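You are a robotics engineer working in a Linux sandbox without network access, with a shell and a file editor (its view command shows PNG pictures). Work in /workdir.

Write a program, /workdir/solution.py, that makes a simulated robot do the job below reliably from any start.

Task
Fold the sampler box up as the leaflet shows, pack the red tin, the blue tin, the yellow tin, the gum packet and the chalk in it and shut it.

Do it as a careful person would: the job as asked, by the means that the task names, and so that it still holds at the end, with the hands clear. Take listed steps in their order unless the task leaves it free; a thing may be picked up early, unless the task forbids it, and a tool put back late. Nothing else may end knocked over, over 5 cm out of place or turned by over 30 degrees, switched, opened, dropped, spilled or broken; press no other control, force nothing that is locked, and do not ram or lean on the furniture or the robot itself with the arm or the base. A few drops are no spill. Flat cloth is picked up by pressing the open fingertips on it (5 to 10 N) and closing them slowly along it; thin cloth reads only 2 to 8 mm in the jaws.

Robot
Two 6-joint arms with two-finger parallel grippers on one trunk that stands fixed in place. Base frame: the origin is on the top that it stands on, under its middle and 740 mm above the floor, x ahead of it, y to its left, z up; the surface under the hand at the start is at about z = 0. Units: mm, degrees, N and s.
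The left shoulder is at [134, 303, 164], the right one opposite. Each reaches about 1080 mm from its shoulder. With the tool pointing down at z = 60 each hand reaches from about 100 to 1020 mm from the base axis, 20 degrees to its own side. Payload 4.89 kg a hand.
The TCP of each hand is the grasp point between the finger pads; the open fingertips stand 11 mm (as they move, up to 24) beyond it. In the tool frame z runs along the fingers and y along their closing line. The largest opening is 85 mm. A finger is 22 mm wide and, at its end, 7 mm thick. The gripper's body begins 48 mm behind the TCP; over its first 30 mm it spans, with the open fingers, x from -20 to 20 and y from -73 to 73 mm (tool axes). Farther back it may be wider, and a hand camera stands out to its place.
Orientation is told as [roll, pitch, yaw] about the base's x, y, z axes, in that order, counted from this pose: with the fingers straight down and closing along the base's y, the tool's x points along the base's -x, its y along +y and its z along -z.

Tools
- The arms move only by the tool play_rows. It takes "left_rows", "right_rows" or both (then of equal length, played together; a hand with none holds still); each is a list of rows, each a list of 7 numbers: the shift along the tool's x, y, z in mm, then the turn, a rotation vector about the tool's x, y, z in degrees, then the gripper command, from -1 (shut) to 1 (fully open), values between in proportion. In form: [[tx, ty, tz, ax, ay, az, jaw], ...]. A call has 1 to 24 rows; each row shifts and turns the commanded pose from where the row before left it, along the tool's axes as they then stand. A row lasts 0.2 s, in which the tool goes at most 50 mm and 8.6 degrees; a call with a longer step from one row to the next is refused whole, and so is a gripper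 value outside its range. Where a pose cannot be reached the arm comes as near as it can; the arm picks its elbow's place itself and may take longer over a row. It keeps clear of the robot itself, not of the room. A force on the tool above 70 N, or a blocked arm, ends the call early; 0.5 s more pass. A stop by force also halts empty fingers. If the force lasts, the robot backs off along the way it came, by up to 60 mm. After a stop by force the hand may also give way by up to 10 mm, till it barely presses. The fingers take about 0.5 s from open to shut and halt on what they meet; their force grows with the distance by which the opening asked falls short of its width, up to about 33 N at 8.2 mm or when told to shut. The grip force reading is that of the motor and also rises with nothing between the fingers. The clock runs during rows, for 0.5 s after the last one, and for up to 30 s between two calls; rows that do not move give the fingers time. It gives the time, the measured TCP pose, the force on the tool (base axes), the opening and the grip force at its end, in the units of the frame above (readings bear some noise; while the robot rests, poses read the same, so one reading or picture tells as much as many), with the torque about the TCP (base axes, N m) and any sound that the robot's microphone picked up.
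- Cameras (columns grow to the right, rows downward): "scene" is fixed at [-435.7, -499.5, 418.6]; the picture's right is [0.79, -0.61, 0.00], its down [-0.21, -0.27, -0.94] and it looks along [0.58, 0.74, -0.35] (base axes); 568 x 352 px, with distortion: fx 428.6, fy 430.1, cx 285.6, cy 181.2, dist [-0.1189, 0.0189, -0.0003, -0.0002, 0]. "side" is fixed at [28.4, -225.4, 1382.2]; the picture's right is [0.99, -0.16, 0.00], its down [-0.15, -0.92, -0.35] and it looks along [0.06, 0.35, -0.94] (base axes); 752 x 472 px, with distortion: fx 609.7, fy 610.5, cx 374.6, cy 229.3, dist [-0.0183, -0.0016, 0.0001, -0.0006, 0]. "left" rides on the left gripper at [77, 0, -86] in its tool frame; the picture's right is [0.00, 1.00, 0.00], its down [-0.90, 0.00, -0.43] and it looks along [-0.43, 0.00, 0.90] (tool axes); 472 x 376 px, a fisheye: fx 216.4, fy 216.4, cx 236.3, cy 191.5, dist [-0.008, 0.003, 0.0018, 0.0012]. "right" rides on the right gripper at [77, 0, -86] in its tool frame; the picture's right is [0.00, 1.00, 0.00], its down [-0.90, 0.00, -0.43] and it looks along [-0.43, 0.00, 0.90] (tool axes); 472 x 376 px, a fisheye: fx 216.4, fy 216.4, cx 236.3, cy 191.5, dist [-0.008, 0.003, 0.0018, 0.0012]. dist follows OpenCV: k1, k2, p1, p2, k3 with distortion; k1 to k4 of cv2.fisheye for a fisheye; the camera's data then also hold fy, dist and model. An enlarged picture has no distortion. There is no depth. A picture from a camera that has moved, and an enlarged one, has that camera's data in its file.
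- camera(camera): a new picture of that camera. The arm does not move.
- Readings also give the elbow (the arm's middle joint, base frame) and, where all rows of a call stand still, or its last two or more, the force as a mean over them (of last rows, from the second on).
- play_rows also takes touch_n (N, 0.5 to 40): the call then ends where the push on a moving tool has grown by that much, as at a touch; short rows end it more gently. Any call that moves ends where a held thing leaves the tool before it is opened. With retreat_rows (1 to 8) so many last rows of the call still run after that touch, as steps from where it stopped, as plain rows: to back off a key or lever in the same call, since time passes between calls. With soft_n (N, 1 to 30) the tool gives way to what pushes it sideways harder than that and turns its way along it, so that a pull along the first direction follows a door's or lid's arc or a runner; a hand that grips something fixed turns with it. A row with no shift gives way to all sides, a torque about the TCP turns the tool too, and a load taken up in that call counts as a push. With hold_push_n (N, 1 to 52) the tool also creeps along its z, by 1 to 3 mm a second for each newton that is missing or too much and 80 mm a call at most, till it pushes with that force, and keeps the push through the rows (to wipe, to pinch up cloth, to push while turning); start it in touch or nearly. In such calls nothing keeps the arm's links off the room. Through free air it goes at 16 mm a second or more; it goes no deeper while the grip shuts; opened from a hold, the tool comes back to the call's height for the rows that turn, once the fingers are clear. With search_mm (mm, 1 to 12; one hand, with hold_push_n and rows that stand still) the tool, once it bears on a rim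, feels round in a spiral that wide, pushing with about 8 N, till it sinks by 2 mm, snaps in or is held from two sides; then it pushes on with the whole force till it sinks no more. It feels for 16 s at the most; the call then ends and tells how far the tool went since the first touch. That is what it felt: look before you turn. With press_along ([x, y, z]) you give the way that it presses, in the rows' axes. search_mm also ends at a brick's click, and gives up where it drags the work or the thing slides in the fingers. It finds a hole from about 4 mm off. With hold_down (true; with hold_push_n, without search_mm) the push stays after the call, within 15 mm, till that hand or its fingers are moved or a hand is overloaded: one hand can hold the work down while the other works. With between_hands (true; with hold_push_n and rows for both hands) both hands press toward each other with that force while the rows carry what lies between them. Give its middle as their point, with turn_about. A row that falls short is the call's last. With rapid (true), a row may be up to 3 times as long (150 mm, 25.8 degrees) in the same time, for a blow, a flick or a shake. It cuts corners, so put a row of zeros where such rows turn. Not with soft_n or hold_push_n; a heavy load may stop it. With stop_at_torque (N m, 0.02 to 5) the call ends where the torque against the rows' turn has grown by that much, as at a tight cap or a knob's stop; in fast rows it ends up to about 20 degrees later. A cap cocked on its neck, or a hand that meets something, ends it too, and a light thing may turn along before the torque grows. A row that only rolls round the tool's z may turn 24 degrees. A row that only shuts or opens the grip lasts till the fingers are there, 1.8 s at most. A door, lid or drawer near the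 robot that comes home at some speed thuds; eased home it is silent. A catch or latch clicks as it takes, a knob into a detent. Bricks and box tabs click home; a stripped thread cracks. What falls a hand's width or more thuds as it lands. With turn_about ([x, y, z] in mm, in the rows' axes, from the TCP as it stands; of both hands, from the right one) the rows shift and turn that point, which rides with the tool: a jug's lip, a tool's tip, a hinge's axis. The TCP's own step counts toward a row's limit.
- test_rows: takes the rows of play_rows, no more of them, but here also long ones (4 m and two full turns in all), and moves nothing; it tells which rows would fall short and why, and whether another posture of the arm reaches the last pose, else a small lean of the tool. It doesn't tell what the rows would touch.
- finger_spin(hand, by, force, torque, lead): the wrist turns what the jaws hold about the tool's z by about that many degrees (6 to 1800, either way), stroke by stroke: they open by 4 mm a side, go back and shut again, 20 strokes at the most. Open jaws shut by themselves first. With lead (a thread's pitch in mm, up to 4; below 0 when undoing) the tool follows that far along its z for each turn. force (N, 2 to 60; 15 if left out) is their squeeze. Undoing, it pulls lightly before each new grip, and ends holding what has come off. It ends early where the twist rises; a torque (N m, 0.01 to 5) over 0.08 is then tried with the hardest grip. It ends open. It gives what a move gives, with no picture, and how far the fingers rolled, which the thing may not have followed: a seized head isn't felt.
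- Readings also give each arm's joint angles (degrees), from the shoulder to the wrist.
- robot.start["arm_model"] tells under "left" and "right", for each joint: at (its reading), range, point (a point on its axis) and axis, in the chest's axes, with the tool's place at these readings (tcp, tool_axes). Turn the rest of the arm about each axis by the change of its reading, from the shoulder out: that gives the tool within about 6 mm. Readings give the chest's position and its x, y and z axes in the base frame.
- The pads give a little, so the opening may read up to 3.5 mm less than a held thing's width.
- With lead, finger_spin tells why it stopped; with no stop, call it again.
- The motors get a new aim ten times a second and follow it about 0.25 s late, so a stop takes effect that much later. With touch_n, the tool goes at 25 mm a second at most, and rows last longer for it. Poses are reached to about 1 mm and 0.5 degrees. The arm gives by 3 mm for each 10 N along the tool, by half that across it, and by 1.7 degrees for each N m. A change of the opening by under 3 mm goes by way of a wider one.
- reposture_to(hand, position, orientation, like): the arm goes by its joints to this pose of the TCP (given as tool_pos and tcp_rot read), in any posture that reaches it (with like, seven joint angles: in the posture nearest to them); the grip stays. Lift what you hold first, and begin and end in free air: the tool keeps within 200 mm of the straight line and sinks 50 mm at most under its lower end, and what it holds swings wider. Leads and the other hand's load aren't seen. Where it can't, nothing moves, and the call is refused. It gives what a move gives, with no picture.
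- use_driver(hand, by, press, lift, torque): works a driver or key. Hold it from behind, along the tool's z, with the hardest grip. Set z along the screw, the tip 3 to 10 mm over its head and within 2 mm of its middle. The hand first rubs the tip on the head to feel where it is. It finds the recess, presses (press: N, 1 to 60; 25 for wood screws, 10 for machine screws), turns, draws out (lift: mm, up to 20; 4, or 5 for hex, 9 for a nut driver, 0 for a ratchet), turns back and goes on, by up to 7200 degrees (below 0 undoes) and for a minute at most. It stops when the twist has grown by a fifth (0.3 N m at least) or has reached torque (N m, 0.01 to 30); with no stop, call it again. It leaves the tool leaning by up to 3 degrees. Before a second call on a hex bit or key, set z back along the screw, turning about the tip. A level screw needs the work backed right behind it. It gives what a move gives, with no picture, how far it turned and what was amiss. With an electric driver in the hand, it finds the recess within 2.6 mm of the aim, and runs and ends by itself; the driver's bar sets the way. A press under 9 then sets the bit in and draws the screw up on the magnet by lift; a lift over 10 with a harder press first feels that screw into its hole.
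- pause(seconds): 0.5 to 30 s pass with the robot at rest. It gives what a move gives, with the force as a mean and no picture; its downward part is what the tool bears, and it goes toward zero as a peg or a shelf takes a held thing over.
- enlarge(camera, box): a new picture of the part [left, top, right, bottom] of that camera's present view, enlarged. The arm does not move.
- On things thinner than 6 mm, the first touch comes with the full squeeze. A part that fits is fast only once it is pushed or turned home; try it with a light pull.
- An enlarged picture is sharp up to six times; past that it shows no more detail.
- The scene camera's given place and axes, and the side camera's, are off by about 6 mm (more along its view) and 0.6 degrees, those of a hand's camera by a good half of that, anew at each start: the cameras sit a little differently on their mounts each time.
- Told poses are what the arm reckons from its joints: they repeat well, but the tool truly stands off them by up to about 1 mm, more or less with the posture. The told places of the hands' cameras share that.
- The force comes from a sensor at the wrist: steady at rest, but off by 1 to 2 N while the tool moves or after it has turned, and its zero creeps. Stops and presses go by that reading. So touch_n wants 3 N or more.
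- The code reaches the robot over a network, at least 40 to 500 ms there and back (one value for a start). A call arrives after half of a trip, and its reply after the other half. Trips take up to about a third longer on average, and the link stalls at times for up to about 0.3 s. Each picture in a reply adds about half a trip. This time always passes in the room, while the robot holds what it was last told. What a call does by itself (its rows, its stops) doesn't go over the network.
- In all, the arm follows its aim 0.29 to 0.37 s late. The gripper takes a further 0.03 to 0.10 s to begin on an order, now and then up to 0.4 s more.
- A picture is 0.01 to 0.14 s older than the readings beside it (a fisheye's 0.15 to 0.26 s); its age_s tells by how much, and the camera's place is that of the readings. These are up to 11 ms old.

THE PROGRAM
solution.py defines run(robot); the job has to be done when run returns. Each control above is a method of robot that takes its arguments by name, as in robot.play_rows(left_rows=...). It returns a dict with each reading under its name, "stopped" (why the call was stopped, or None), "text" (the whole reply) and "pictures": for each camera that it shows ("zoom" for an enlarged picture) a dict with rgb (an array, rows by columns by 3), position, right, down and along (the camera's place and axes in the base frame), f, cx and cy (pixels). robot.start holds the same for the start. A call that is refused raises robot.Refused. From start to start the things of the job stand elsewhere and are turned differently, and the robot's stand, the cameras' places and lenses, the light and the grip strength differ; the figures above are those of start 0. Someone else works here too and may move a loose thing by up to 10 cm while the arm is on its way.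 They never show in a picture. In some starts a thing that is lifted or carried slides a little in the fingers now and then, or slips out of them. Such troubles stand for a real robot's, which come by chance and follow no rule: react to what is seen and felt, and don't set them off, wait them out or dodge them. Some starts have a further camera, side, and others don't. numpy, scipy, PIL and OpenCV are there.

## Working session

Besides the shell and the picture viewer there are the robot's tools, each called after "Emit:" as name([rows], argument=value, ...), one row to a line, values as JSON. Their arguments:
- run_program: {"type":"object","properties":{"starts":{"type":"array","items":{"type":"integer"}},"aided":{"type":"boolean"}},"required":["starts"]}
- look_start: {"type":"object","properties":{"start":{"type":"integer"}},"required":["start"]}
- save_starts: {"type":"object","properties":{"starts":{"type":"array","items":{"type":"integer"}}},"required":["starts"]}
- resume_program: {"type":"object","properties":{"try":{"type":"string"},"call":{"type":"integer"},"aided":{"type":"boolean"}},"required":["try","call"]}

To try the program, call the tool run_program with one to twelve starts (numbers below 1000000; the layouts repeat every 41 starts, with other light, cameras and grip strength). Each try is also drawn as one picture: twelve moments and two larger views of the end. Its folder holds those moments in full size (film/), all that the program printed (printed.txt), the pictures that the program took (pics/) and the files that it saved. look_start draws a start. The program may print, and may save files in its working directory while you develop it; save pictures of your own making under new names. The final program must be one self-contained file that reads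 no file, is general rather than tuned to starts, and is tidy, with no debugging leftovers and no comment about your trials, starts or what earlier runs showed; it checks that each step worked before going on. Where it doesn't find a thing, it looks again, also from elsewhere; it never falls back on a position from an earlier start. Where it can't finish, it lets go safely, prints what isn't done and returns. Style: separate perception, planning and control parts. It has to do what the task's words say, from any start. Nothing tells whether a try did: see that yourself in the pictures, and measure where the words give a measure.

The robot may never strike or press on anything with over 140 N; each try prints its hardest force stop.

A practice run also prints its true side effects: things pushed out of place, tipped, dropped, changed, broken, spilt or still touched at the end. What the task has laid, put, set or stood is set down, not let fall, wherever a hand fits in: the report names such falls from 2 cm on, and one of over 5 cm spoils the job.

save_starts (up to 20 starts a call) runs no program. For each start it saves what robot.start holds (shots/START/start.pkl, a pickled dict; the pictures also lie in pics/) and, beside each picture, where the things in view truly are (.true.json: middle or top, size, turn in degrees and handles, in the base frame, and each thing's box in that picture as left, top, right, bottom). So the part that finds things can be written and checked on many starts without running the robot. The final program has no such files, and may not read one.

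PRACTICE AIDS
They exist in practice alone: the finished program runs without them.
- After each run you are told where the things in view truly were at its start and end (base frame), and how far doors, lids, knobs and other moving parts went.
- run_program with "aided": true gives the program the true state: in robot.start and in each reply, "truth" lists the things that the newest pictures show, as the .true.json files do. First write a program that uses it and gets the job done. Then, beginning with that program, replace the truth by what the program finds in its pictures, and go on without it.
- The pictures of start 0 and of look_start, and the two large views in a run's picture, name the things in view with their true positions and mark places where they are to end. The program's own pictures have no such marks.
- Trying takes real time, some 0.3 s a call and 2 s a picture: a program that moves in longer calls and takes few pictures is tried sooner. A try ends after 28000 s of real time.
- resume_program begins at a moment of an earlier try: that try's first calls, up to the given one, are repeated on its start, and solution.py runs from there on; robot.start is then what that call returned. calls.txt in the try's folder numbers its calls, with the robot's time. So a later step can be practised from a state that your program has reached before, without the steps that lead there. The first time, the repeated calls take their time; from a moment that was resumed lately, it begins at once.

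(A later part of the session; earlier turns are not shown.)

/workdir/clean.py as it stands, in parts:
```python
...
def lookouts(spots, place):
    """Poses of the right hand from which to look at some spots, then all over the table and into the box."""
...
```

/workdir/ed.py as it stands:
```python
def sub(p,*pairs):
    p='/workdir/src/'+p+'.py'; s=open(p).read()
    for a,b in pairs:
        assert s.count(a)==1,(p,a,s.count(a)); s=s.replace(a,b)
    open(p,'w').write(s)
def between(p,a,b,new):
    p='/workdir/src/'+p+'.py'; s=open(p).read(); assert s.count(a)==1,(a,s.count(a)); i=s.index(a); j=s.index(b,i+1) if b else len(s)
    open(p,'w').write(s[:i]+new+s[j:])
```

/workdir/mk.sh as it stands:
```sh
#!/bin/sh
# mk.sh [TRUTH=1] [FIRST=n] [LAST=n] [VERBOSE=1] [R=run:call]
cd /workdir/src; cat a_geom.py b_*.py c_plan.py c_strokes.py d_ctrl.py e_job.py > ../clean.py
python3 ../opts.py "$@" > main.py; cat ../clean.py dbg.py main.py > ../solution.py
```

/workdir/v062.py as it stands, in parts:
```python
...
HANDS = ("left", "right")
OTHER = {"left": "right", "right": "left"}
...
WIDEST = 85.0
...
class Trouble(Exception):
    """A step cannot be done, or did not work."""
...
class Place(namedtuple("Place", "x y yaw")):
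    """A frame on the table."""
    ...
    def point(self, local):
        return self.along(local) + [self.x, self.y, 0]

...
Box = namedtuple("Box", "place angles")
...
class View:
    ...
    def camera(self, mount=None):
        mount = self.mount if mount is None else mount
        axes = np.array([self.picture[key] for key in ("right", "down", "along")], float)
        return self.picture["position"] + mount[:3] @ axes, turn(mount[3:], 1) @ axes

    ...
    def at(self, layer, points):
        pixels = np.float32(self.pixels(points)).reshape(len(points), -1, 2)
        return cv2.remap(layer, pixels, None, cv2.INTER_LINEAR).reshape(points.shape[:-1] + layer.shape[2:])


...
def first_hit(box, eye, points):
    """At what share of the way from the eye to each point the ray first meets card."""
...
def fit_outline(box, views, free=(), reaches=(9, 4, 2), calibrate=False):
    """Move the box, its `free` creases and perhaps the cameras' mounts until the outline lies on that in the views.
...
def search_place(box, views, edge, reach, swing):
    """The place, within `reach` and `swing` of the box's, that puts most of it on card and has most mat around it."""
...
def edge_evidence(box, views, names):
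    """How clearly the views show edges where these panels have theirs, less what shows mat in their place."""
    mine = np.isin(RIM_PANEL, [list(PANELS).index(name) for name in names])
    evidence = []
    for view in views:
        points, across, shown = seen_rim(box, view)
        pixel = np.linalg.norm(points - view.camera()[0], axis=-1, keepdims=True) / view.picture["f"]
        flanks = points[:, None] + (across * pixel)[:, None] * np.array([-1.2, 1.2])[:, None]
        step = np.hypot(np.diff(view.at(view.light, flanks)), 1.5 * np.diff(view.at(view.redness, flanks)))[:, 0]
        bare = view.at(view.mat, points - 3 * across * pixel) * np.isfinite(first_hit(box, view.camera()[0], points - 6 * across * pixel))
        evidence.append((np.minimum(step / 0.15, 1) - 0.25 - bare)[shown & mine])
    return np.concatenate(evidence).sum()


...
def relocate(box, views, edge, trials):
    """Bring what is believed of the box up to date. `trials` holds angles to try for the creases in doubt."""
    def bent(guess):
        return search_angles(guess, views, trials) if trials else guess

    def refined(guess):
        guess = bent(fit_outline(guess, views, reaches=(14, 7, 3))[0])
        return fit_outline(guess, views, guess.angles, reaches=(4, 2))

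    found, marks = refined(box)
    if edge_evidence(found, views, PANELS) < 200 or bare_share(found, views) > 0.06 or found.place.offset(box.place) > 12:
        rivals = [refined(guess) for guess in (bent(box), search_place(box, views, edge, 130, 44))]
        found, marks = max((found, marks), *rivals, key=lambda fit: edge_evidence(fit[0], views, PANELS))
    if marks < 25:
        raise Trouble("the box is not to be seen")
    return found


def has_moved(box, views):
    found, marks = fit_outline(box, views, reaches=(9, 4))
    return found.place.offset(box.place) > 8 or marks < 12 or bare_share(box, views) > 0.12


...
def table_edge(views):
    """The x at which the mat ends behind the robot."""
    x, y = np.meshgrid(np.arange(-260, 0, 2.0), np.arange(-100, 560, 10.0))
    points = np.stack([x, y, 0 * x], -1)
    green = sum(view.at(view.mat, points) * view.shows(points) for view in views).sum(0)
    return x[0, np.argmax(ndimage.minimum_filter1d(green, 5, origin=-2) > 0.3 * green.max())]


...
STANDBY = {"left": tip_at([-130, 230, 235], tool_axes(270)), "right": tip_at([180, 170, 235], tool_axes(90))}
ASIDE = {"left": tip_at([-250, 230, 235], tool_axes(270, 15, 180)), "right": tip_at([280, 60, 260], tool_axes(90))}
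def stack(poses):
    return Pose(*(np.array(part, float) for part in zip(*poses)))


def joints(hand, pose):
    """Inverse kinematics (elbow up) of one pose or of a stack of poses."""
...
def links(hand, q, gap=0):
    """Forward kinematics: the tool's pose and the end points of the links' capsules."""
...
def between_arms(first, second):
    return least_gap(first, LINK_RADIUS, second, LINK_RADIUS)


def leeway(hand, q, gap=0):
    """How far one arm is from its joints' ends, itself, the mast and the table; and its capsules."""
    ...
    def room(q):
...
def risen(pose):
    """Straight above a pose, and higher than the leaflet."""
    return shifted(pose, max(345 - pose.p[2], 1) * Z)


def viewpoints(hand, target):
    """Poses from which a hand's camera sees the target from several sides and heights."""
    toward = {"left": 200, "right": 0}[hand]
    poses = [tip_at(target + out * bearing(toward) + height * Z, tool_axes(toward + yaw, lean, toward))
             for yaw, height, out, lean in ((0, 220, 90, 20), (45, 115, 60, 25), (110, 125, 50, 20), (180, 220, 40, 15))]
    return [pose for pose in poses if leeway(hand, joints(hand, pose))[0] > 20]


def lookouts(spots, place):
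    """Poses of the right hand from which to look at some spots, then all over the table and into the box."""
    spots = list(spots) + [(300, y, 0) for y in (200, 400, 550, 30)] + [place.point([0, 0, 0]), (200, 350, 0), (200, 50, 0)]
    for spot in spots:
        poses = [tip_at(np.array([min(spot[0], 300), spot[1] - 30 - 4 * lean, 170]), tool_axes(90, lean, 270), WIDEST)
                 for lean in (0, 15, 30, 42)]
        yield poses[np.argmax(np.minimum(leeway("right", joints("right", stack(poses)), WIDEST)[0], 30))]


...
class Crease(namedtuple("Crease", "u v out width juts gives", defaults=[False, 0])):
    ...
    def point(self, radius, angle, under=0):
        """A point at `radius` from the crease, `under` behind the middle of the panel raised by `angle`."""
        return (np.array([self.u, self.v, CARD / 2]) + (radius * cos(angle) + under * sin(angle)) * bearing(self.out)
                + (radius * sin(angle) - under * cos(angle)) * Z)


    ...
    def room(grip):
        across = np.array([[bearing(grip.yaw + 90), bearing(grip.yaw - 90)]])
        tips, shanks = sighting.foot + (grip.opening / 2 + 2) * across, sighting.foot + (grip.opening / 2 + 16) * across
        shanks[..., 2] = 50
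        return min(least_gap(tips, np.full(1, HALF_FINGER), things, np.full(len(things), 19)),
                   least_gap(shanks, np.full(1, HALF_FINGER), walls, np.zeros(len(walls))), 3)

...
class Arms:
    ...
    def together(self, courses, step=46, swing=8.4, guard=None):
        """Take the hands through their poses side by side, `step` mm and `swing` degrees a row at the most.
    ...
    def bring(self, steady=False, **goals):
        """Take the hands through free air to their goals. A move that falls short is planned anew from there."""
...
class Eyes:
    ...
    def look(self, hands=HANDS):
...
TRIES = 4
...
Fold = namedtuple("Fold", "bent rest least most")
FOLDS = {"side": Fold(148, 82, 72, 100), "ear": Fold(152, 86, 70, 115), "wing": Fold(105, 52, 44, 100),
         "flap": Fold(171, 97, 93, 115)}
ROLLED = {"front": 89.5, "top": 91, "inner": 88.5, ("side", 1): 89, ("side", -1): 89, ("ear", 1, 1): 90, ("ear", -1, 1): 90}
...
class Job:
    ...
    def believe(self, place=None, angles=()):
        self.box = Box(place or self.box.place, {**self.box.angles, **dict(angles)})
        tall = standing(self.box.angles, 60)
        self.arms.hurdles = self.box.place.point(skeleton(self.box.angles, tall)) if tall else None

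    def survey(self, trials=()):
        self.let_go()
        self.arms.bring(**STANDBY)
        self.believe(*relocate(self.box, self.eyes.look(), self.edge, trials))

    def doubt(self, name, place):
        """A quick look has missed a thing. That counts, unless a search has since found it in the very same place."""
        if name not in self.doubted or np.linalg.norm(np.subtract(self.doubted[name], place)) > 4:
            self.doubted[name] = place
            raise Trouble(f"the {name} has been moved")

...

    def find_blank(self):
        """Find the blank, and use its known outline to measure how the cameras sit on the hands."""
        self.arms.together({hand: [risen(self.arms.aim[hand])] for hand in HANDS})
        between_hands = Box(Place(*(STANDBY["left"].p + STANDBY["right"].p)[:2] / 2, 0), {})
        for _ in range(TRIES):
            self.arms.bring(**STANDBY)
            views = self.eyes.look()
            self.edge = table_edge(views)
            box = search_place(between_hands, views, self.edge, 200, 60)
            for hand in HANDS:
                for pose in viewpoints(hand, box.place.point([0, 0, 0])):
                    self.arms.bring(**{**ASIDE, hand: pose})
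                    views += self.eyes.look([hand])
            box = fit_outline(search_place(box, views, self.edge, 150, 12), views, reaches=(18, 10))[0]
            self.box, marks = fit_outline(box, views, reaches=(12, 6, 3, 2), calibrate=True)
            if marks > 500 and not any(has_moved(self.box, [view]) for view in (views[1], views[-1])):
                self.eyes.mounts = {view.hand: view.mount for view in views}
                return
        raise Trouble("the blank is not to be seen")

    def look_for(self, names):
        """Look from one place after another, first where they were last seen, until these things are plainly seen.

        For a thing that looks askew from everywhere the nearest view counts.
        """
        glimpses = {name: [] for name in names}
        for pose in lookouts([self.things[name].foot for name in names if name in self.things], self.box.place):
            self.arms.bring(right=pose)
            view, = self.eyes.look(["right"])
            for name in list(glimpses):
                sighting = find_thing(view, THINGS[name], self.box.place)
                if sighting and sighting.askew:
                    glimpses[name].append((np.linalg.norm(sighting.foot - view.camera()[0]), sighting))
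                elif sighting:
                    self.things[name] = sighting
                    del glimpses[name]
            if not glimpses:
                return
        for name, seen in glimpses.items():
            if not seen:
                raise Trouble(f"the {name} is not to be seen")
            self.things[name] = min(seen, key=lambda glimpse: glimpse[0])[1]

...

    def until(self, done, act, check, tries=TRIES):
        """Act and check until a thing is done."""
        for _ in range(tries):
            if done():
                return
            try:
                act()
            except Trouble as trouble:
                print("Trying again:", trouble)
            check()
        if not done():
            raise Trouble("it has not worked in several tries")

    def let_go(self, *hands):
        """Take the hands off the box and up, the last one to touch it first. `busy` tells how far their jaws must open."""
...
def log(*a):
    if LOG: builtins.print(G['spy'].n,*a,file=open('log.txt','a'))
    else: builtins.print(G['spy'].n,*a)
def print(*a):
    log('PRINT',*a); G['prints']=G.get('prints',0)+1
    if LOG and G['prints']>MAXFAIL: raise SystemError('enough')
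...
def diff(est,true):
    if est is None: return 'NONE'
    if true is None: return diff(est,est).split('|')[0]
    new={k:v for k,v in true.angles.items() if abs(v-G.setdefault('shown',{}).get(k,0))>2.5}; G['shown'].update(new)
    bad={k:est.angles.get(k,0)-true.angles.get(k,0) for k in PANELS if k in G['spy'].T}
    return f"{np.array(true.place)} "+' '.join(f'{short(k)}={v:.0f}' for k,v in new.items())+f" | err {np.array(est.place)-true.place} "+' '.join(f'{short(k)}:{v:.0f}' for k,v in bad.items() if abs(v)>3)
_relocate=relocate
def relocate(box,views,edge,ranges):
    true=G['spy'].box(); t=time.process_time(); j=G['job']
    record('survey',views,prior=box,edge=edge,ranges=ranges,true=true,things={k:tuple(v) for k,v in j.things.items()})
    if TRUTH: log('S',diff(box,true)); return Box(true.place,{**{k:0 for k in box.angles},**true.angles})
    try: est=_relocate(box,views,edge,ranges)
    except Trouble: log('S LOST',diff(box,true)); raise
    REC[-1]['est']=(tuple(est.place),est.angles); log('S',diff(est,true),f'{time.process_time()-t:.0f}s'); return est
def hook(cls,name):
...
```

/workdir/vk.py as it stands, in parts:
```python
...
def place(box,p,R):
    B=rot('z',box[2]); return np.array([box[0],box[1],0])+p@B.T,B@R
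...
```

View /workdir/m.png

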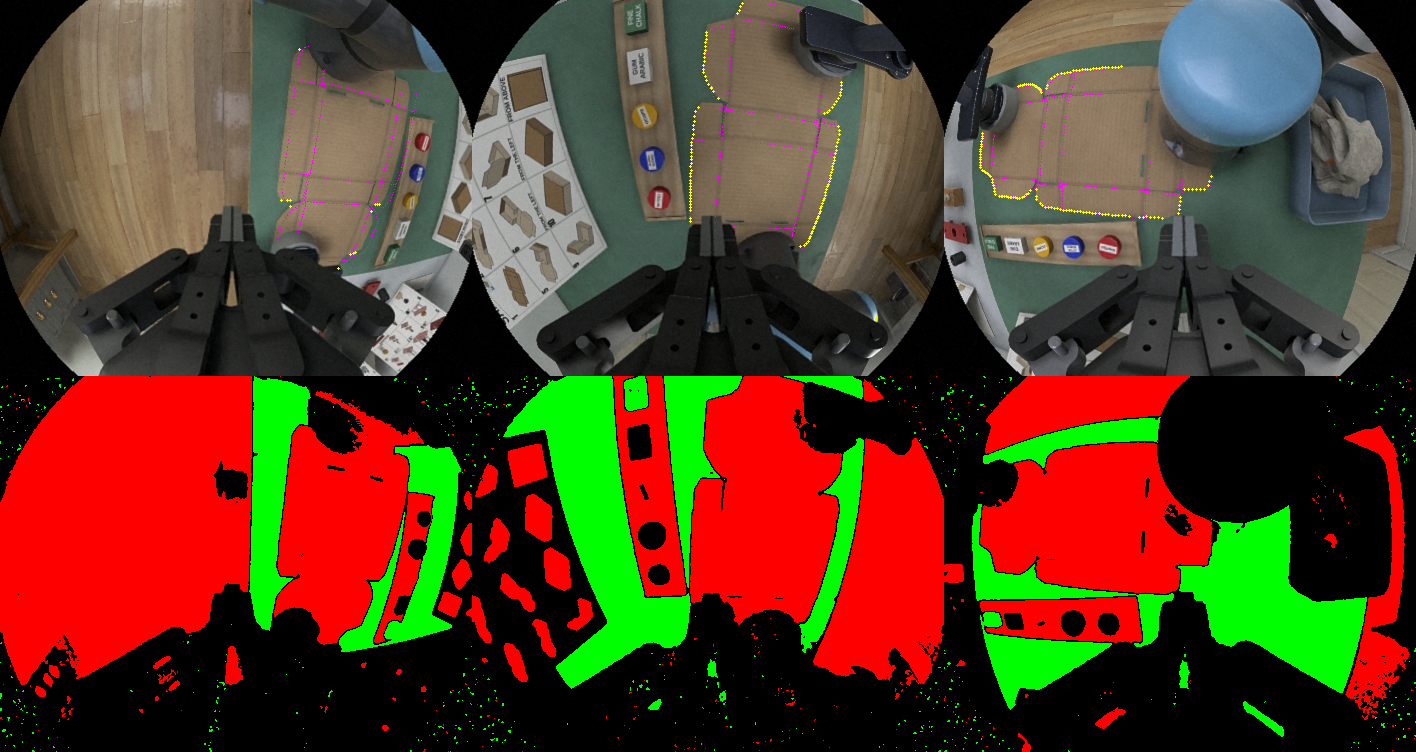

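```bash
cd /workdir; cat src/c_strokes.py; sed -n 40,200p src/b_3things.py
```

```text
# ----------------------------------------------------------------------------
# Planning: the strokes that fold the card, in the box's frame
# ----------------------------------------------------------------------------

HOVER = 75
# The end of the shut fingers, in tool axes from the middle of their tips.
FINGER_CORNERS = np.array([[x * HALF_FINGER, y * half, z] for x in (1, -1) for y in (1, -1)
                           for half, z in ((6.5, 0), (12.5, -6))])


class Crease(namedtuple("Crease", "u v out width juts gives", defaults=[False, 0])):
    """A level crease: where it is worked, and its panel's bearing and width.

    The panel may jut over the table's edge, and may give by some way as further creases in it bend.
    """

    def point(self, radius, angle, under=0):
        """A point at `radius` from the crease, `under` behind the middle of the panel raised by `angle`."""
        return (np.array([self.u, self.v, CARD / 2]) + (radius * cos(angle) + under * sin(angle)) * bearing(self.out)
                + (radius * sin(angle) - under * cos(angle)) * Z)


SIDES = {s: Crease(81.3 * s, -30, 90 - 90 * s, 47.7) for s in (1, -1)}
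WINGS = {s: Crease(77.4 * s, -236, 90 - 90 * s, 37.6, True) for s in (1, -1)}
FLAP = Crease(0, -283.1, 270, 37.9, True)
FRONT = Crease(0, 81.8, 90, 100.2, gives=3.5)
BACK = Crease(0, -81.8, 270, 201.3)


def holds_at(points, leans=(0, 15, 30, 40)):
    """Ways to press on the card with the shut fingers: each a pose above it and one in touch."""
    holds = []
    for lean, point, toward, flip in itertools.product(leans, points, range(0, 360, 20), (0, 180)):
        if flip == 0 or lean == 15:
            touch = tip_at([*point, 3], tool_axes(toward + flip, lean, toward), x=bool(lean) * -cos(flip) * HALF_FINGER)
            holds.append([shifted(touch, HOVER * Z), touch])
    return holds


def lifting_course(crease, start, end):
    """Where the edge of a finger goes that bears on a panel's edge, takes it up and pushes it on to `end`."""
    points, drop = [], 6 if crease.juts else min(start / 3, 6)
    for angle in np.linspace(start, end, int((end - start) * crease.width / 230) + 2):
        bite = np.interp(angle, [0, 20, 55, 80], [5.5, 8.5, 9, 11]) + np.interp(angle, [12, 30], [0, crease.gives])
        points.append(crease.point(crease.width - bite, angle, 1.5) - np.interp(angle, [30, 80], [drop + 0.5, 0]) * Z)
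    beside = points[0] + 12 * bearing(crease.out)
    return [beside + (max(HOVER, beside[2] + 30) - beside[2]) * Z, beside] + points


def lifting_strokes(crease, start, end, tilts):
    """The ways to go that course with the side of the shut fingers."""
    strokes = []
    for tilt, flip in itertools.product(tilts, (180, 0)):
        axes = turn(bearing(crease.out), tilt) @ tool_axes(crease.out + flip)
        strokes.append([tip_at(point + 6 * abs(sin(tilt)) * (not crease.juts) * Z, axes, x=cos(flip) * HALF_FINGER)
                        for point in lifting_course(crease, start, end)])
    return strokes


def ear_strokes(side, end, start, angle):
    """The shut fingers sweep an ear round its upright crease, at its foot so that the side wall does not tip."""
    strokes = []
    for lean, aside, flip in itertools.product((15, 22, 30, 8), (15, 30, 0, 45, -15), (0, 180)):
        if flip and lean > 15:
            continue
        toward = end * (90 - side * aside)
        axes, poses = tool_axes(toward + flip, lean, toward), []
        outline = FINGER_CORNERS @ axes.T
        foot = np.array([side * 81.3, end * 78.3, 6 - outline[:, 2].min()])
        for a in np.linspace(min(start, 0) - 25, angle, 19):
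            along, face = np.array([-side * sin(a), end * cos(a), 0]), np.array([side * cos(a), end * sin(a), 0])
            poses.append(tip_at(foot + 41 * along + (1.5 - (outline @ face).min()) * face, axes))
        strokes.append([shifted(poses[0], 65 * Z + 8 * side * X)] + poses)
    return strokes


def on_inner_wall(radius, angle):
    """A point on the outer face of the inner wall, rolled by `angle` over the top of the upright front wall."""
    return np.array([0, 81.8 - 5.9 * sin(angle / 2) - radius * sin(angle) + 1.5 * cos(angle),
                     50.4 + 5.9 * cos(angle / 2) + radius * cos(angle) + 1.5 * sin(angle)])


def front_stroke(front, roll):
    """Raise the front wall and lay the inner wall over: by its edge, or by the wall's face if it is already rolled."""
    if roll > 45:
        points = [FRONT.point(42, angle, 1.5) for angle in np.linspace(front, 90, 12)]
        points = [points[0] + [0, 22, 70], points[0] + 22 * Y] + points
        points += [on_inner_wall(radius, 85) for radius in (-6, 0, 12, 24, 34)]
    else:
        points = lifting_course(FRONT, front, 90)
        points += [on_inner_wall(np.interp(angle, [0, 72], [34, 41]), angle) for angle in range(12, 73, 10)]
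    leans = np.interp(range(-len(points), 0), [-29, -3], [0, 18])
    return [tip_at(point, tool_axes(270, lean, 90), x=-HALF_FINGER) for point, lean in zip(points, leans)]


def front_holds():
    """Pressing on the floor from behind, through the gap between the back ears."""
    touches = [tip_at([0, -48, 8], tool_axes(yaw, 50, 270)) for yaw in (0, 180)]
    return [[shifted(touch, HOVER * Z), touch] for touch in touches]


PINCH = tip_at([45, 78.8, 11], tool_axes(180))


def straddling_stroke():
    """From the end of the front stroke: turn the jaws across the wall, go down over it and pinch it flat.

    The inner finger first slides toward the inner wall's edge. That draws the wall over the ears,
    which keep its top crease high, so that the tabs swing clear of the floor.
    """
    top = on_inner_wall(41, 85)[2]
    course = ((0, 50, top, 0), (0, 50, top, 40), (0, 48, 54, 42), (0, 44, 46, 45), (0, 45, 38, 44), (2, 48.5, 30, 40.5),
              (14, 53.5, 23, 35.5), (30, 59.5, 17, 28.5), (45, 65.5, 12.5, 21.5), (45, 73, 11, 12))
    return ([tip_at([0, 55, top], tool_axes(270))]
            + [tip_at([u, v + gap / 2, z], tool_axes(180), gap) for u, v, z, gap in course] + [PINCH, PINCH])


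def easing_stroke():
    """Push a pinched wall on and up, for tabs that scrape the floor."""
    return [shifted(PINCH, [0, 5, 5]), shifted(PINCH, [0, 6, 14]), shifted(PINCH, 3 * Z)]


def latching_presses():
    """A fingertip on top of the rolled wall: each a pose above it and one in touch."""
    touches = [tip_at([-52, 73, 57], tool_axes(135 + spin, lean, 135)) for lean in (25, 32) for spin in (90, 270)]
    return [[shifted(touch, 45 * Z), touch] for touch in touches]


def dragging_touches():
    return [tip_at([u, 0, CARD], tool_axes(yaw), WIDEST) for u in (40, 70, 100, 115) for yaw in (180, 0)]


def side_grips():
    return [tip_at([82.5, v, 24], tool_axes(yaw, lean, 90), 34)
            for lean in (0, 10, 17, 23, 28) for v in (0, 25, 45) for yaw in (90, 270)]


def front_grips():
    return [tip_at([u, 78.8, 24], tool_axes(yaw), 34) for u in (0, 30, 50) for yaw in (180, 0)]


# The tins go in first and to the back, so that nothing is carried over what is packed.
TIN_SLOTS, PACKET_SLOTS = ((-48, -33), (0, -33), (48, -33)), ((-35, 25), (35, 25))
# Things cross the middle of the front wall, where one that slips can be picked up again.
GATE = np.array([(0, 122, CARD), (0, 45, CARD)])
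# The hand's bearing, the width that it holds, and how far it opens to take it.
Grip = namedtuple("Grip", "yaw width opening")


def slots_for(things):
    """A place in the box for each thing. Those that lie farthest off go where a leaning hand has most room."""
    for_tins, for_packets = iter(TIN_SLOTS), iter(PACKET_SLOTS)
    return {name: next(for_tins if name.endswith("tin") else for_packets)
            for name in sorted(things, key=lambda name: -things[name].foot[1])}


def roomy_grips(kind, sighting, others, box):
    """The grips on a thing in which the open fingers keep clear of the box's walls and the other things."""
    if kind.length == kind.width:
        turns = [(yaw, kind.width) for yaw in sorted(range(0, 180, 15), key=lambda yaw: abs(yaw - 90))]
    else:
        turns = [(wrap(sighting.yaw - 90, 180) + 90, kind.width), (wrap(sighting.yaw, 180) + 90, kind.length)]
    walls = box.place.point(skeleton(box.angles, standing(box.angles, 15)))
    things = np.array([[other.foot + end * bearing(other.yaw) for end in (-3, 3)] for other in others])

    def room(grip):
        across = np.array([[bearing(grip.yaw + 90), bearing(grip.yaw - 90)]])
        tips, shanks = sighting.foot + (grip.opening / 2 + 2) * across, sighting.foot + (grip.opening / 2 + 16) * across
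        shanks[..., 2] = 50
        return min(least_gap(tips, np.full(1, HALF_FINGER), things, np.full(len(things), 19)),
                   least_gap(shanks, np.full(1, HALF_FINGER), walls, np.zeros(len(walls))), 3)

    grips = [max((Grip(yaw, width, width + spare) for spare in (20, 14, 9)), key=room) for yaw, width in turns]
    most = max(map(room, grips))
    return sorted((grip for grip in grips if room(grip) > most - 1), key=lambda grip: grip.width - grip.opening)


def carrying_strokes(grips, foot, route, yaw, to_wall=np.inf):
    """Ways to take a thing, lift it, carry it over the points of a route and set it down on the last one.

    A hand that leans reaches farther; the thing stays level, for the lean is about the jaws' closing line.
    """
    strokes = []
    for grip, lean, flip in itertools.product(grips, (0, 10, 20, 30, 38, 45), (0, 180)):
        if (42 * sin(lean) + 20) / cos(lean) > to_wall or lean > 54 - abs(grip.yaw - 90) / 2:
            continue
        hold = tip_at([9 * sin(lean), 0, 4 + HALF_FINGER * sin(lean)], tool_axes(flip, lean, 180), grip.width)
        take, turned = shifted(Place(0, 0, grip.yaw).pose(hold), foot)._replace(gap=grip.opening), Place(0, 0, yaw).pose(hold)
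        above = shifted(take, (HOVER - foot[2]) * Z)
        overs = [shifted(turned, [*point[:2], HOVER]) for point in route]
        strokes.append([take, above, between(above, overs[0], 0.5), *overs, shifted(turned, route[-1])])
    return strokes


def packing_stroke(kind, grips, foot, slot, place, home):
    """The best way to take a thing to its slot.

    One that is too far off for that goes by way of the first packet's slot, one that can only be taken by its ends
    by way of its `home` on the board.
    """
    plain = [grip for grip in grips if grip.width == kind.width]
    if not plain:
        return best_alone(carrying_strokes(grips, foot, [home.foot], grips[0].yaw + wrap(home.yaw + 90 - grips[0].yaw, 180)))

    def into(u, v, least_room):
        route = place.point([*([] if in_box(foot, place) else GATE), (u, v, CARD)])
        return best_alone(carrying_strokes(plain, foot, route, place.yaw + 180, 76 - u), least_room)

    try:
        return into(*slot, 16)
    except Trouble:
        return into(*PACKET_SLOTS[0], -10)


def on_lid(back, lid, along, inward, u=0):
    """A point `along` the lid from its crease and `inward` of it, for these angles of back wall and lid."""
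    return np.array([u, -81.8 - 48.8 * cos(back) - along * cos(back + lid) + inward * sin(back + lid),
                     1.5 + 48.8 * sin(back) + along * sin(back + lid) + inward * cos(back + lid)])


def raising_strokes():
    """A slanting finger gets under the lid where it juts over the table's edge, and raises it with the back wall."""
    strokes = []
    for last, toward in itertools.product((35, 45, 55), (270, 285, 300)):
        course = [(BACK.point(176, a), np.interp(a, [0, 90], [60, last])) for a in range(-12, 91, 6)]
        course += [(on_lid(90, a, 127, -1.5), last) for a in range(6, 37, 6)]
        poses = [tip_at(point, tool_axes(toward, lean, toward), x=HALF_FINGER) for point, lean in course]
        strokes.append([shifted(poses[0], 130 * Z - 50 * Y), shifted(poses[0], -50 * Y)] + poses)
    return strokes


def raising_holds():
    """Pressing on the floor so far forward that the flap does not meet the hand."""
    touch = tip_at([0, 36, CARD], tool_axes(270, 28, 90), x=HALF_FINGER)
    return [[shifted(touch, HOVER * Z), touch]]


def tucking_angles(back, lid):
    """Angles of back wall and lid until the wings are well inside.

    The lid's crease is bent from the outset, for then the push goes down and the box does not slide.
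    """
    knots = np.array([(back, lid), (back + 4, 36), (70, 37), (90, 38), (90, 54), (90, 69)])
    return np.vstack([knots[0]] + [np.linspace(a, b, 4)[1:] for a, b in zip(knots, knots[1:])])


def tucking_strokes(side, back, lid, wing):
    """The long edge of a fingertip bears on a wing's edge, presses it in past square and takes the lid down by it."""
    def beside(fold, off):
        return on_lid(back, lid, 108, 37.6 * sin(fold) - 12, side * (78.9 + 37.6 * cos(fold) + off))

    course = [beside(wing, 10)] + [beside(fold, 0) for fold in np.linspace(wing, 90, 4)]
    course += [on_lid(*angles, 108, 25, side * 73) for angles in tucking_angles(back, lid)]
    strokes = []
    for lean, pitch, spin in itertools.product((50, 58, 44), (-10, 5, -25), (90, 270)):
        axes = turn(-X, pitch) @ turn(Y, side * lean) @ tool_axes(spin)
        outline = FINGER_CORNERS @ axes.T
        lead = outline[(side * outline[:, 0] + 0.1 * outline[:, 1]).argmin()]
        strokes.append([tip_at(point - lead, axes) for point in course])
    return strokes


def shutting_strokes(lid):
    """A fingertip on top of the lid takes it down from this angle."""
    course = [on_lid(90, angle, 118, -1.5, 10) for angle in np.linspace(lid - 8, 92.7, 14)]
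    return [[tip_at(point, tool_axes(yaw, 15, 0), x=-cos(yaw) * HALF_FINGER) for point in [course[0] + 50 * Z] + course]
            for yaw in (0, 180)]


    return np.float32(np.minimum(ink, 0.4) * morphed(view.mat, cv2.MORPH_CLOSE, 13))


# A thing's length and width, and its colour as a test on a view.
Kind = namedtuple("Kind", "length width colour")
THINGS = {
    "red tin": Kind(39, 39, red),
    "blue tin": Kind(39, 39, blue),
    "yellow tin": Kind(39, 39, yellow),
    "gum packet": Kind(52, 32, pale),
    "chalk": Kind(52, 32, green),
}
# The middle of a thing's underside and the bearing of its length. Askew: it is tipped up or partly hidden.
Sighting = namedtuple("Sighting", "foot yaw askew", defaults=[False])
Board = namedtuple("Board", "place half_size")


def table_edge(views):
    """The x at which the mat ends behind the robot."""
    x, y = np.meshgrid(np.arange(-260, 0, 2.0), np.arange(-100, 560, 10.0))
    points = np.stack([x, y, 0 * x], -1)
    green = sum(view.at(view.mat, points) * view.shows(points) for view in views).sum(0)
    return x[0, np.argmax(ndimage.minimum_filter1d(green, 5, origin=-2) > 0.3 * green.max())]


def board_under(sightings):
    """The board on which the things stand in a row, with a little to spare all round."""
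    first, last = max(itertools.combinations([sighting.foot[:2] for sighting in sightings], 2),
                      key=lambda ends: np.linalg.norm(ends[1] - ends[0]))
    x, y = last - first
    return Board(Place(*(first + last) / 2, np.degrees(np.arctan2(y, x))), np.array([np.hypot(x, y) / 2 + 53, 43]))


def in_box(point, place):
    return np.abs(place.local(point)[:2]).max() < 80


def footprint(view, mask, middle, level, lowest):
    """The middle, length, width and bearing of a thing that stands on `level` and fills the mask from `lowest` up."""
    span = np.arange(-60, 61.0)
    grid = np.stack(np.meshgrid(span + middle[0], span + middle[1], level), -1)[:, :, 0]
    covered = (view.at(mask, grid + lowest * Z) > 0.5) & (view.at(mask, grid + THING_HEIGHT * Z) > 0.5)
    if covered.sum() < 20:
        return middle, 0, 0, 0
    centre, (length, width), yaw = cv2.minAreaRect(np.float32(grid[covered][:, :2]))
    return np.array([*centre, level]), max(length, width), min(length, width), yaw + 90 * (width > length)


def patches(view, colour):
    """Convex patches of a colour, with the white print on them filled in. Plain dull green is the mat."""
    coloured = morphed(morphed(colour(view), cv2.MORPH_CLOSE, 3), cv2.MORPH_OPEN, 3)
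    labels, count = ndimage.label(morphed(coloured | morphed(white(view), cv2.MORPH_OPEN, 3), cv2.MORPH_CLOSE, 7))
    telling = (lettering(view) > 0.1) | (view.light > 0.35) if colour is green else coloured
    for label in 1 + np.flatnonzero(np.bincount(labels[coloured], minlength=count + 1)[1:] > 60):
        patch = np.zeros(coloured.shape, np.float32)
        cv2.fillConvexPoly(patch, cv2.convexHull(np.int32(np.argwhere(coloured & (labels == label))[:, ::-1])), 1)
        core = morphed(patch, cv2.MORPH_ERODE, 5)
        if core.any() and coloured[patch > 0].mean() > (0.75 if colour is pale else 0.4) and telling[core].mean() > 0.15:
            yield patch


def best_patch(view, kind, place):
    """The patch of a thing's colour that best has its size, or None."""
    best, least_misfit = None, 22
    for patch in patches(view, kind.colour):
        middle = view.on_level(np.argwhere(patch).mean(0)[::-1], THING_HEIGHT)
        sight = view.camera()[0] - middle
        around = morphed(patch, cv2.MORPH_DILATE, 11) & ~morphed(patch, cv2.MORPH_DILATE, 5)
        if not view.shows(middle) or np.hypot(*sight[:2]) > 1.2 * sight[2] or (view.mat + view.card)[around].mean() < 0.6:
            continue
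        level = CARD if in_box(middle, place) else BOARD_HEIGHT * (view.mat[around].mean() < 0.3)
        for lowest in range(0, THING_HEIGHT + 1, 3):
            foot, length, width, yaw = footprint(view, patch, middle, level, lowest)
            misfit = np.hypot(length - kind.length, width - kind.width)
            if misfit < least_misfit and foot[1] > -120:
                best, least_misfit = Sighting(foot, yaw, misfit > 11), misfit
    return best


def chalk_by_print(view, place):
    """The chalk has the mat's colour, so there it is found by its two lines of print."""
    span = np.arange(-200, 200.0)
    grid = np.stack(np.meshgrid(span, span, 0), -1)[:, :, 0]
    tops = grid + view.camera()[0] * [1, 1, 0] + THING_HEIGHT * Z
    ink = cv2.GaussianBlur(view.at(lettering(view), tops), (0, 0), 2)
    best, best_match = None, 0.85
    for yaw in range(0, 360, 4):
        along, across, _ = np.moveaxis(Place(0, 0, yaw).local(grid[175:226, 175:226]), -1, 0)
        lines = (np.abs(np.abs(across) - 7) < 4) & (np.abs(along) < np.where(across > 0, 20, 13.5))
        _, match, _, (column, row) = cv2.minMaxLoc(
            cv2.matchTemplate(ink, cv2.GaussianBlur(np.float32(lines), (0, 0), 2), cv2.TM_CCOEFF_NORMED)
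            * (cv2.blur(ink, (21, 21))[25:-25, 25:-25] > 0.06))
        if match > best_match:
            middle = tops[row + 25, column + 25]
            best, best_match = Sighting(np.r_[middle[:2], CARD * in_box(middle, place)], yaw), match
    return best


def find_thing(view, kind, place):
    """Where the view shows a thing, or None. `place` is the box's."""
    sighting = best_patch(view, kind, place)
    if kind.colour is green and (sighting is None or sighting.askew):
        return chalk_by_print(view, place) or sighting
    return sighting


def lies_there(view, kind, sighting):
    """Whether the view shows a thing's colours all round the rim of where its top should be."""
    rim = [bearing(angle) * [kind.length / 2 - 4, kind.width / 2 - 5, 0] for angle in range(0, 360, 10)]
    points = sighting.foot + THING_HEIGHT * Z + Place(0, 0, sighting.yaw).along(rim)
    colour = view.mat > 0 if kind.colour is green else kind.colour(view)
    return view.at(np.float32(morphed(colour | white(view), cv2.MORPH_CLOSE, 15)), points).mean() > 0.7
```

```bash
cd /workdir; export OMP_NUM_THREADS=1; cat > t.py <<'E'
exec(open('ed.py').read())
sub('c_plan',('''def viewpoints(hand, target):''','''def elbow_room(hand, poses):
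    """How much room an arm has in each of these poses while the other one is aside."""
    poses, other = stack(poses), OTHER[hand]
    margin, body = leeway(hand, joints(hand, poses), poses.gap)
    return np.minimum(margin, between_arms(body, links(other, joints(other, ASIDE[other]))[1]))


def viewpoints(hand, target):'''),
('''    return [pose for pose in poses if leeway(hand, joints(hand, pose))[0] > 20]''','''    return list(itertools.compress(poses, elbow_room(hand, poses) > 20))'''),
('''        yield poses[np.argmax(np.minimum(leeway("right", joints("right", stack(poses)), WIDEST)[0], 30))]''',
'''        room = np.minimum(elbow_room("right", poses), 30)
        if room.max() > 8:
            yield poses[room.argmax()]'''))
sub('b_2see',('''    """Bring what is believed of the box up to date. `trials` holds angles to try for the creases in doubt."""''',
'''    """What the views show of the box, or None. `trials` holds angles to try for the creases in doubt."""'''),
('''    if marks < 25:
        raise Trouble("the box is not to be seen")
    return found
''','''    return found if marks >= 25 else None
'''),
('''        bare = view.at(view.mat, points - 3 * across * pixel) * np.isfinite(first_hit(box, view.camera()[0], points - 6 * across * pixel))
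''','''        covered = np.isfinite(first_hit(box, view.camera()[0], points - 6 * across * pixel))
        bare = view.at(view.mat, points - 3 * across * pixel) * covered
'''))
s=open('src/e_job.py').read()
a=s.index('    def find_blank(self):'); b=s.index('    def look_for(self, names):')
s=s[:a]+'''    def measure_blank(self):
        """Look for the blank from many sides, and use its known outline to measure how the cameras sit on the hands."""
        self.arms.bring(**STANDBY)
        views = self.eyes.look()
        self.edge = table_edge(views)
        between_hands = Box(Place(*(STANDBY["left"].p + STANDBY["right"].p)[:2] / 2, 0), {})
        box = search_place(between_hands, views, self.edge, 200, 60)
        for hand in HANDS:
            for pose in viewpoints(hand, box.place.point([0, 0, 0])):
                self.arms.bring(**{**ASIDE, hand: pose})
                views += self.eyes.look([hand])
        box = fit_outline(search_place(box, views, self.edge, 150, 12), views, reaches=(18, 10))[0]
        box, marks = fit_outline(box, views, reaches=(12, 6, 3, 2), calibrate=True)
        if marks <= 500 or any(has_moved(box, [view]) for view in (views[1], views[-1])):
            raise Trouble("the blank was not plainly seen")
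        self.box, self.eyes.mounts = box, {view.hand: view.mount for view in views}

    def find_blank(self):
        self.arms.together({hand: [risen(self.arms.aim[hand])] for hand in HANDS})
        self.until(lambda: self.box is not None, self.measure_blank)

'''+s[b:]
open('src/e_job.py','w').write(s)
sub('e_job',('''    def survey(self, trials=()):
        self.let_go()
        self.arms.bring(**STANDBY)
        self.believe(*relocate(self.box, self.eyes.look(), self.edge, trials))
''','''    def survey(self, trials=()):
        """Take the hands away and see where the box is and how its creases stand."""
        self.let_go()
        for stands in (STANDBY, ASIDE, STANDBY):
            self.arms.bring(**stands)
            box = relocate(self.box, self.eyes.look(), self.edge, trials)
            if box:
                return self.believe(*box)
        raise Trouble("the box is not to be seen")
'''),
('''    def until(self, done, act, check, tries=TRIES):''','''    def until(self, done, act, check=lambda: None, tries=TRIES):'''),
('''Fold(171, 97, 93, 115)''','''Fold(172, 98, 93, 115)'''))
sub('dbg',('''    try: est=_relocate(box,views,edge,ranges)
    except Trouble: log('S LOST',diff(box,true)); raise
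''','''    est=_relocate(box,views,edge,ranges)
    if est is None: log('S LOST',diff(box,true)); return
'''))
E
python3 t.py; ./mk.sh MAXFAIL=8; cat dry.sh; timeout 560 ./dry.sh 4 8 26 7 37 16 2>&1 | tail -40
```

```text
#!/bin/bash
# dry.sh N... : mock-run solution.py on these layouts, aggregated output
cd /workdir; export OMP_NUM_THREADS=1 OPENBLAS_NUM_THREADS=1; rm -f /tmp/dry_*.txt
echo "$@" | tr ' ' '\n' | xargs -P2 -I{} sh -c 'python3 dry.py {} > /tmp/dry_{}.txt 2>&1'
python3 - <<'P'
import glob,re,collections
D=collections.defaultdict(set)
for f in glob.glob('/tmp/dry_*.txt'):
    for l in open(f):
        if l.startswith('==') or 'raise_lid' in l: continue
        D[re.sub(r'^\d+ +','',l.strip()).replace("'",'')[:110]].add(int(f[9:-4]))
for k,v in sorted(D.items())[:70]: print(k,sorted(v) if len(v)<8 else f'x{len(v)}')
P
PRINT The box is folded, packed and shut. [4, 7, 8, 16, 26, 37]
TIGHT (11, left) [fold_sides_and_ears, fold_ear] [7, 16]
front room 2 at x=12 [37]
front room 2 at x=16 [4]
room left 13 [37]
room left 14 [4, 7, 8, 16, 26, 37]
room right 14 [37]
room right 15 [4]
room right 5 [8, 26]
room right 6 [8, 26]
```

```bash
cd /workdir; export OMP_NUM_THREADS=1; cat > t.py <<'E'
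exec(open('pl.py').read())
for x in (-30,10,50,90,120):
    print(x,[tuple(len(viewpoints(h,np.array([x,y,0.]))) for h in HANDS) for y in (130,170,210,250,290)])
for pl in (Place(110,205,-92),Place(20,200,0)):
    print([p.p.round().tolist() for p in lookouts([(333,570,9),(230,420,0),(180,330,0),(300,-50,9)],pl)])
E
python3 t.py; python3 -m pyflakes clean.py 2>&1 | head; awk 'length>125{print FILENAME": "FNR": "length}' clean.py; wc clean.py
python3 - <<'E'
import re,ast
s=open('/workdir/clean.py').read(); t=ast.parse(s)
names=set()
for n in ast.walk(t):
    if isinstance(n,(ast.FunctionDef,ast.ClassDef)): names.add(n.name)
for n in t.body:
    if isinstance(n,ast.Assign):
        for x in ast.walk(n.targets[0]):
            if isinstance(x,ast.Name): names.add(x.id)
print([k for k in names if len(re.findall(r'\b'+k+r'\b',s))<2])
for f in ast.walk(t):
    if isinstance(f,ast.FunctionDef):
        st={x.id for x in ast.walk(f) if isinstance(x,ast.Name) and isinstance(x.ctx,ast.Store)}|{a.arg for a in f.args.args}
        ld={x.id for x in ast.walk(f) if isinstance(x,ast.Name) and isinstance(x.ctx,ast.Load)}
        u=st-ld-{'_','self'}
        if u: print(f.name,u)
E
```

```text
-30 [(4, 4), (4, 4), (4, 4), (4, 4), (4, 2)]
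10 [(3, 4), (4, 4), (4, 4), (4, 4), (4, 3)]
50 [(2, 4), (4, 4), (4, 4), (4, 4), (3, 3)]
90 [(2, 4), (4, 4), (4, 4), (4, 4), (2, 4)]
120 [(2, 4), (4, 4), (4, 4), (4, 4), (2, 4)]
[[300.0, 477.0, 180.0], [230.0, 327.0, 180.0], [180.0, 300.0, 180.0], [300.0, -80.0, 180.0], [300.0, 170.0, 180.0], [300.0, 370.0, 180.0], [300.0, 457.0, 180.0], [300.0, 0.0, 180.0], [110.0, 175.0, 180.0], [200.0, 320.0, 180.0], [200.0, 20.0, 180.0]]
[[300.0, 477.0, 180.0], [230.0, 327.0, 180.0], [180.0, 300.0, 180.0], [300.0, -80.0, 180.0], [300.0, 170.0, 180.0], [300.0, 370.0, 180.0], [300.0, 457.0, 180.0], [300.0, 0.0, 180.0], [20.0, 170.0, 180.0], [200.0, 320.0, 180.0], [200.0, 20.0, 180.0]]
python3.13: No module named pyflakes
clean.py: 1070: 126
clean.py: 1199: 126
 1804 10638 86581 clean.py
['run']
```

```bash
cd /workdir; awk 'length>120{print FNR": "$0}' clean.py
```

```text
147:                                      on_side([(84.8, -133), (117.5, -133), (127.3, -113), (127.3, -78.3), (84.8, -78.3)]))
150:                                   on_side([(77.4, -273), (115, -258), (115, -178), (102, -153), (86, -138), (77.4, -135.5)]))
275:     return box.place.point(np.vstack([RIMS[name][0] @ axes.T + shift for name, (axes, shift) in frames(box.angles).items()]))
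323:     fitting = (np.roll(card, flank, 1) * np.roll(mat, -flank, 1) > 0.5) & (np.abs(steps) < np.minimum(reach * scale + 1, 35))
440:     if edge_evidence(found, views, PANELS) < 200 or bare_share(found, views) > 0.06 or found.place.offset(box.place) > 12:
476:     tins = morphed(morphed(red(view) | yellow(view) | (view.yellowness < -0.25), cv2.MORPH_OPEN, 3), cv2.MORPH_DILATE, 3)
547:         if core.any() and coloured[patch > 0].mean() > (0.75 if colour is pale else 0.4) and telling[core].mean() > 0.15:
558:         if not view.shows(middle) or np.hypot(*sight[:2]) > 1.2 * sight[2] or (view.mat + view.card)[around].mean() < 0.6:
662:             (wrist1 - 20 * across, wrist1 + 120 * across), (wrist2 - 20 * stub, wrist3), (wrist3 - 20 * z, tcp - 100 * z),
701:             margin = np.minimum(margin, least_gap(body[..., 4:, :, :], LINK_RADIUS[4:], hurdles, np.zeros(len(hurdles))))
738:     """Of a dense stack of poses, those that lie about one row apart. The jaws stay as they are till the hand is away."""
868:              for yaw, height, out, lean in ((0, 220, 90, 20), (45, 115, 60, 25), (110, 125, 50, 20), (180, 220, 40, 15))]
874:     spots = list(spots) + [(300, y, 0) for y in (200, 400, 550, 30)] + [place.point([0, 0, 0]), (200, 350, 0), (200, 50, 0)]
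1070:         take, turned = shifted(Place(0, 0, grip.yaw).pose(hold), foot)._replace(gap=grip.opening), Place(0, 0, yaw).pose(hold)
1085:         return best_alone(carrying_strokes(grips, foot, [home.foot], grips[0].yaw + wrap(home.yaw + 90 - grips[0].yaw, 180)))
1194:             count = 1 + int(max(max(np.linalg.norm(m[:3]) / step, np.linalg.norm(m[3:6]) / swing) for m in moves.values()))
1199:                     row[hand] = np.r_[axes.T @ part[:3], part[3:6], np.clip(2 * (gap + part[6]) / WIDEST - 1, -1, 1)].tolist()
1330: ROLLED = {"front": 89.5, "top": 91, "inner": 88.5, ("side", 1): 89, ("side", -1): 89, ("ear", 1, 1): 90, ("ear", -1, 1): 90}
1426:         self.homes, self.slots, self.board = dict(self.things), slots_for(self.things), board_under(self.things.values())
1444:         """Take the hands off the box and up, the last one to touch it first. `busy` tells how far their jaws must open."""
1651:         self.survey(every({"back": range(34, 59, 4), "lid": range(5, 30, 4)}) + every({"back": range(0, 33, 4), "lid": [0]}))
1784:                  ("fold up the sides and their ears", self.fold_sides_and_ears), ("lock the front wall", self.lock_front),
```

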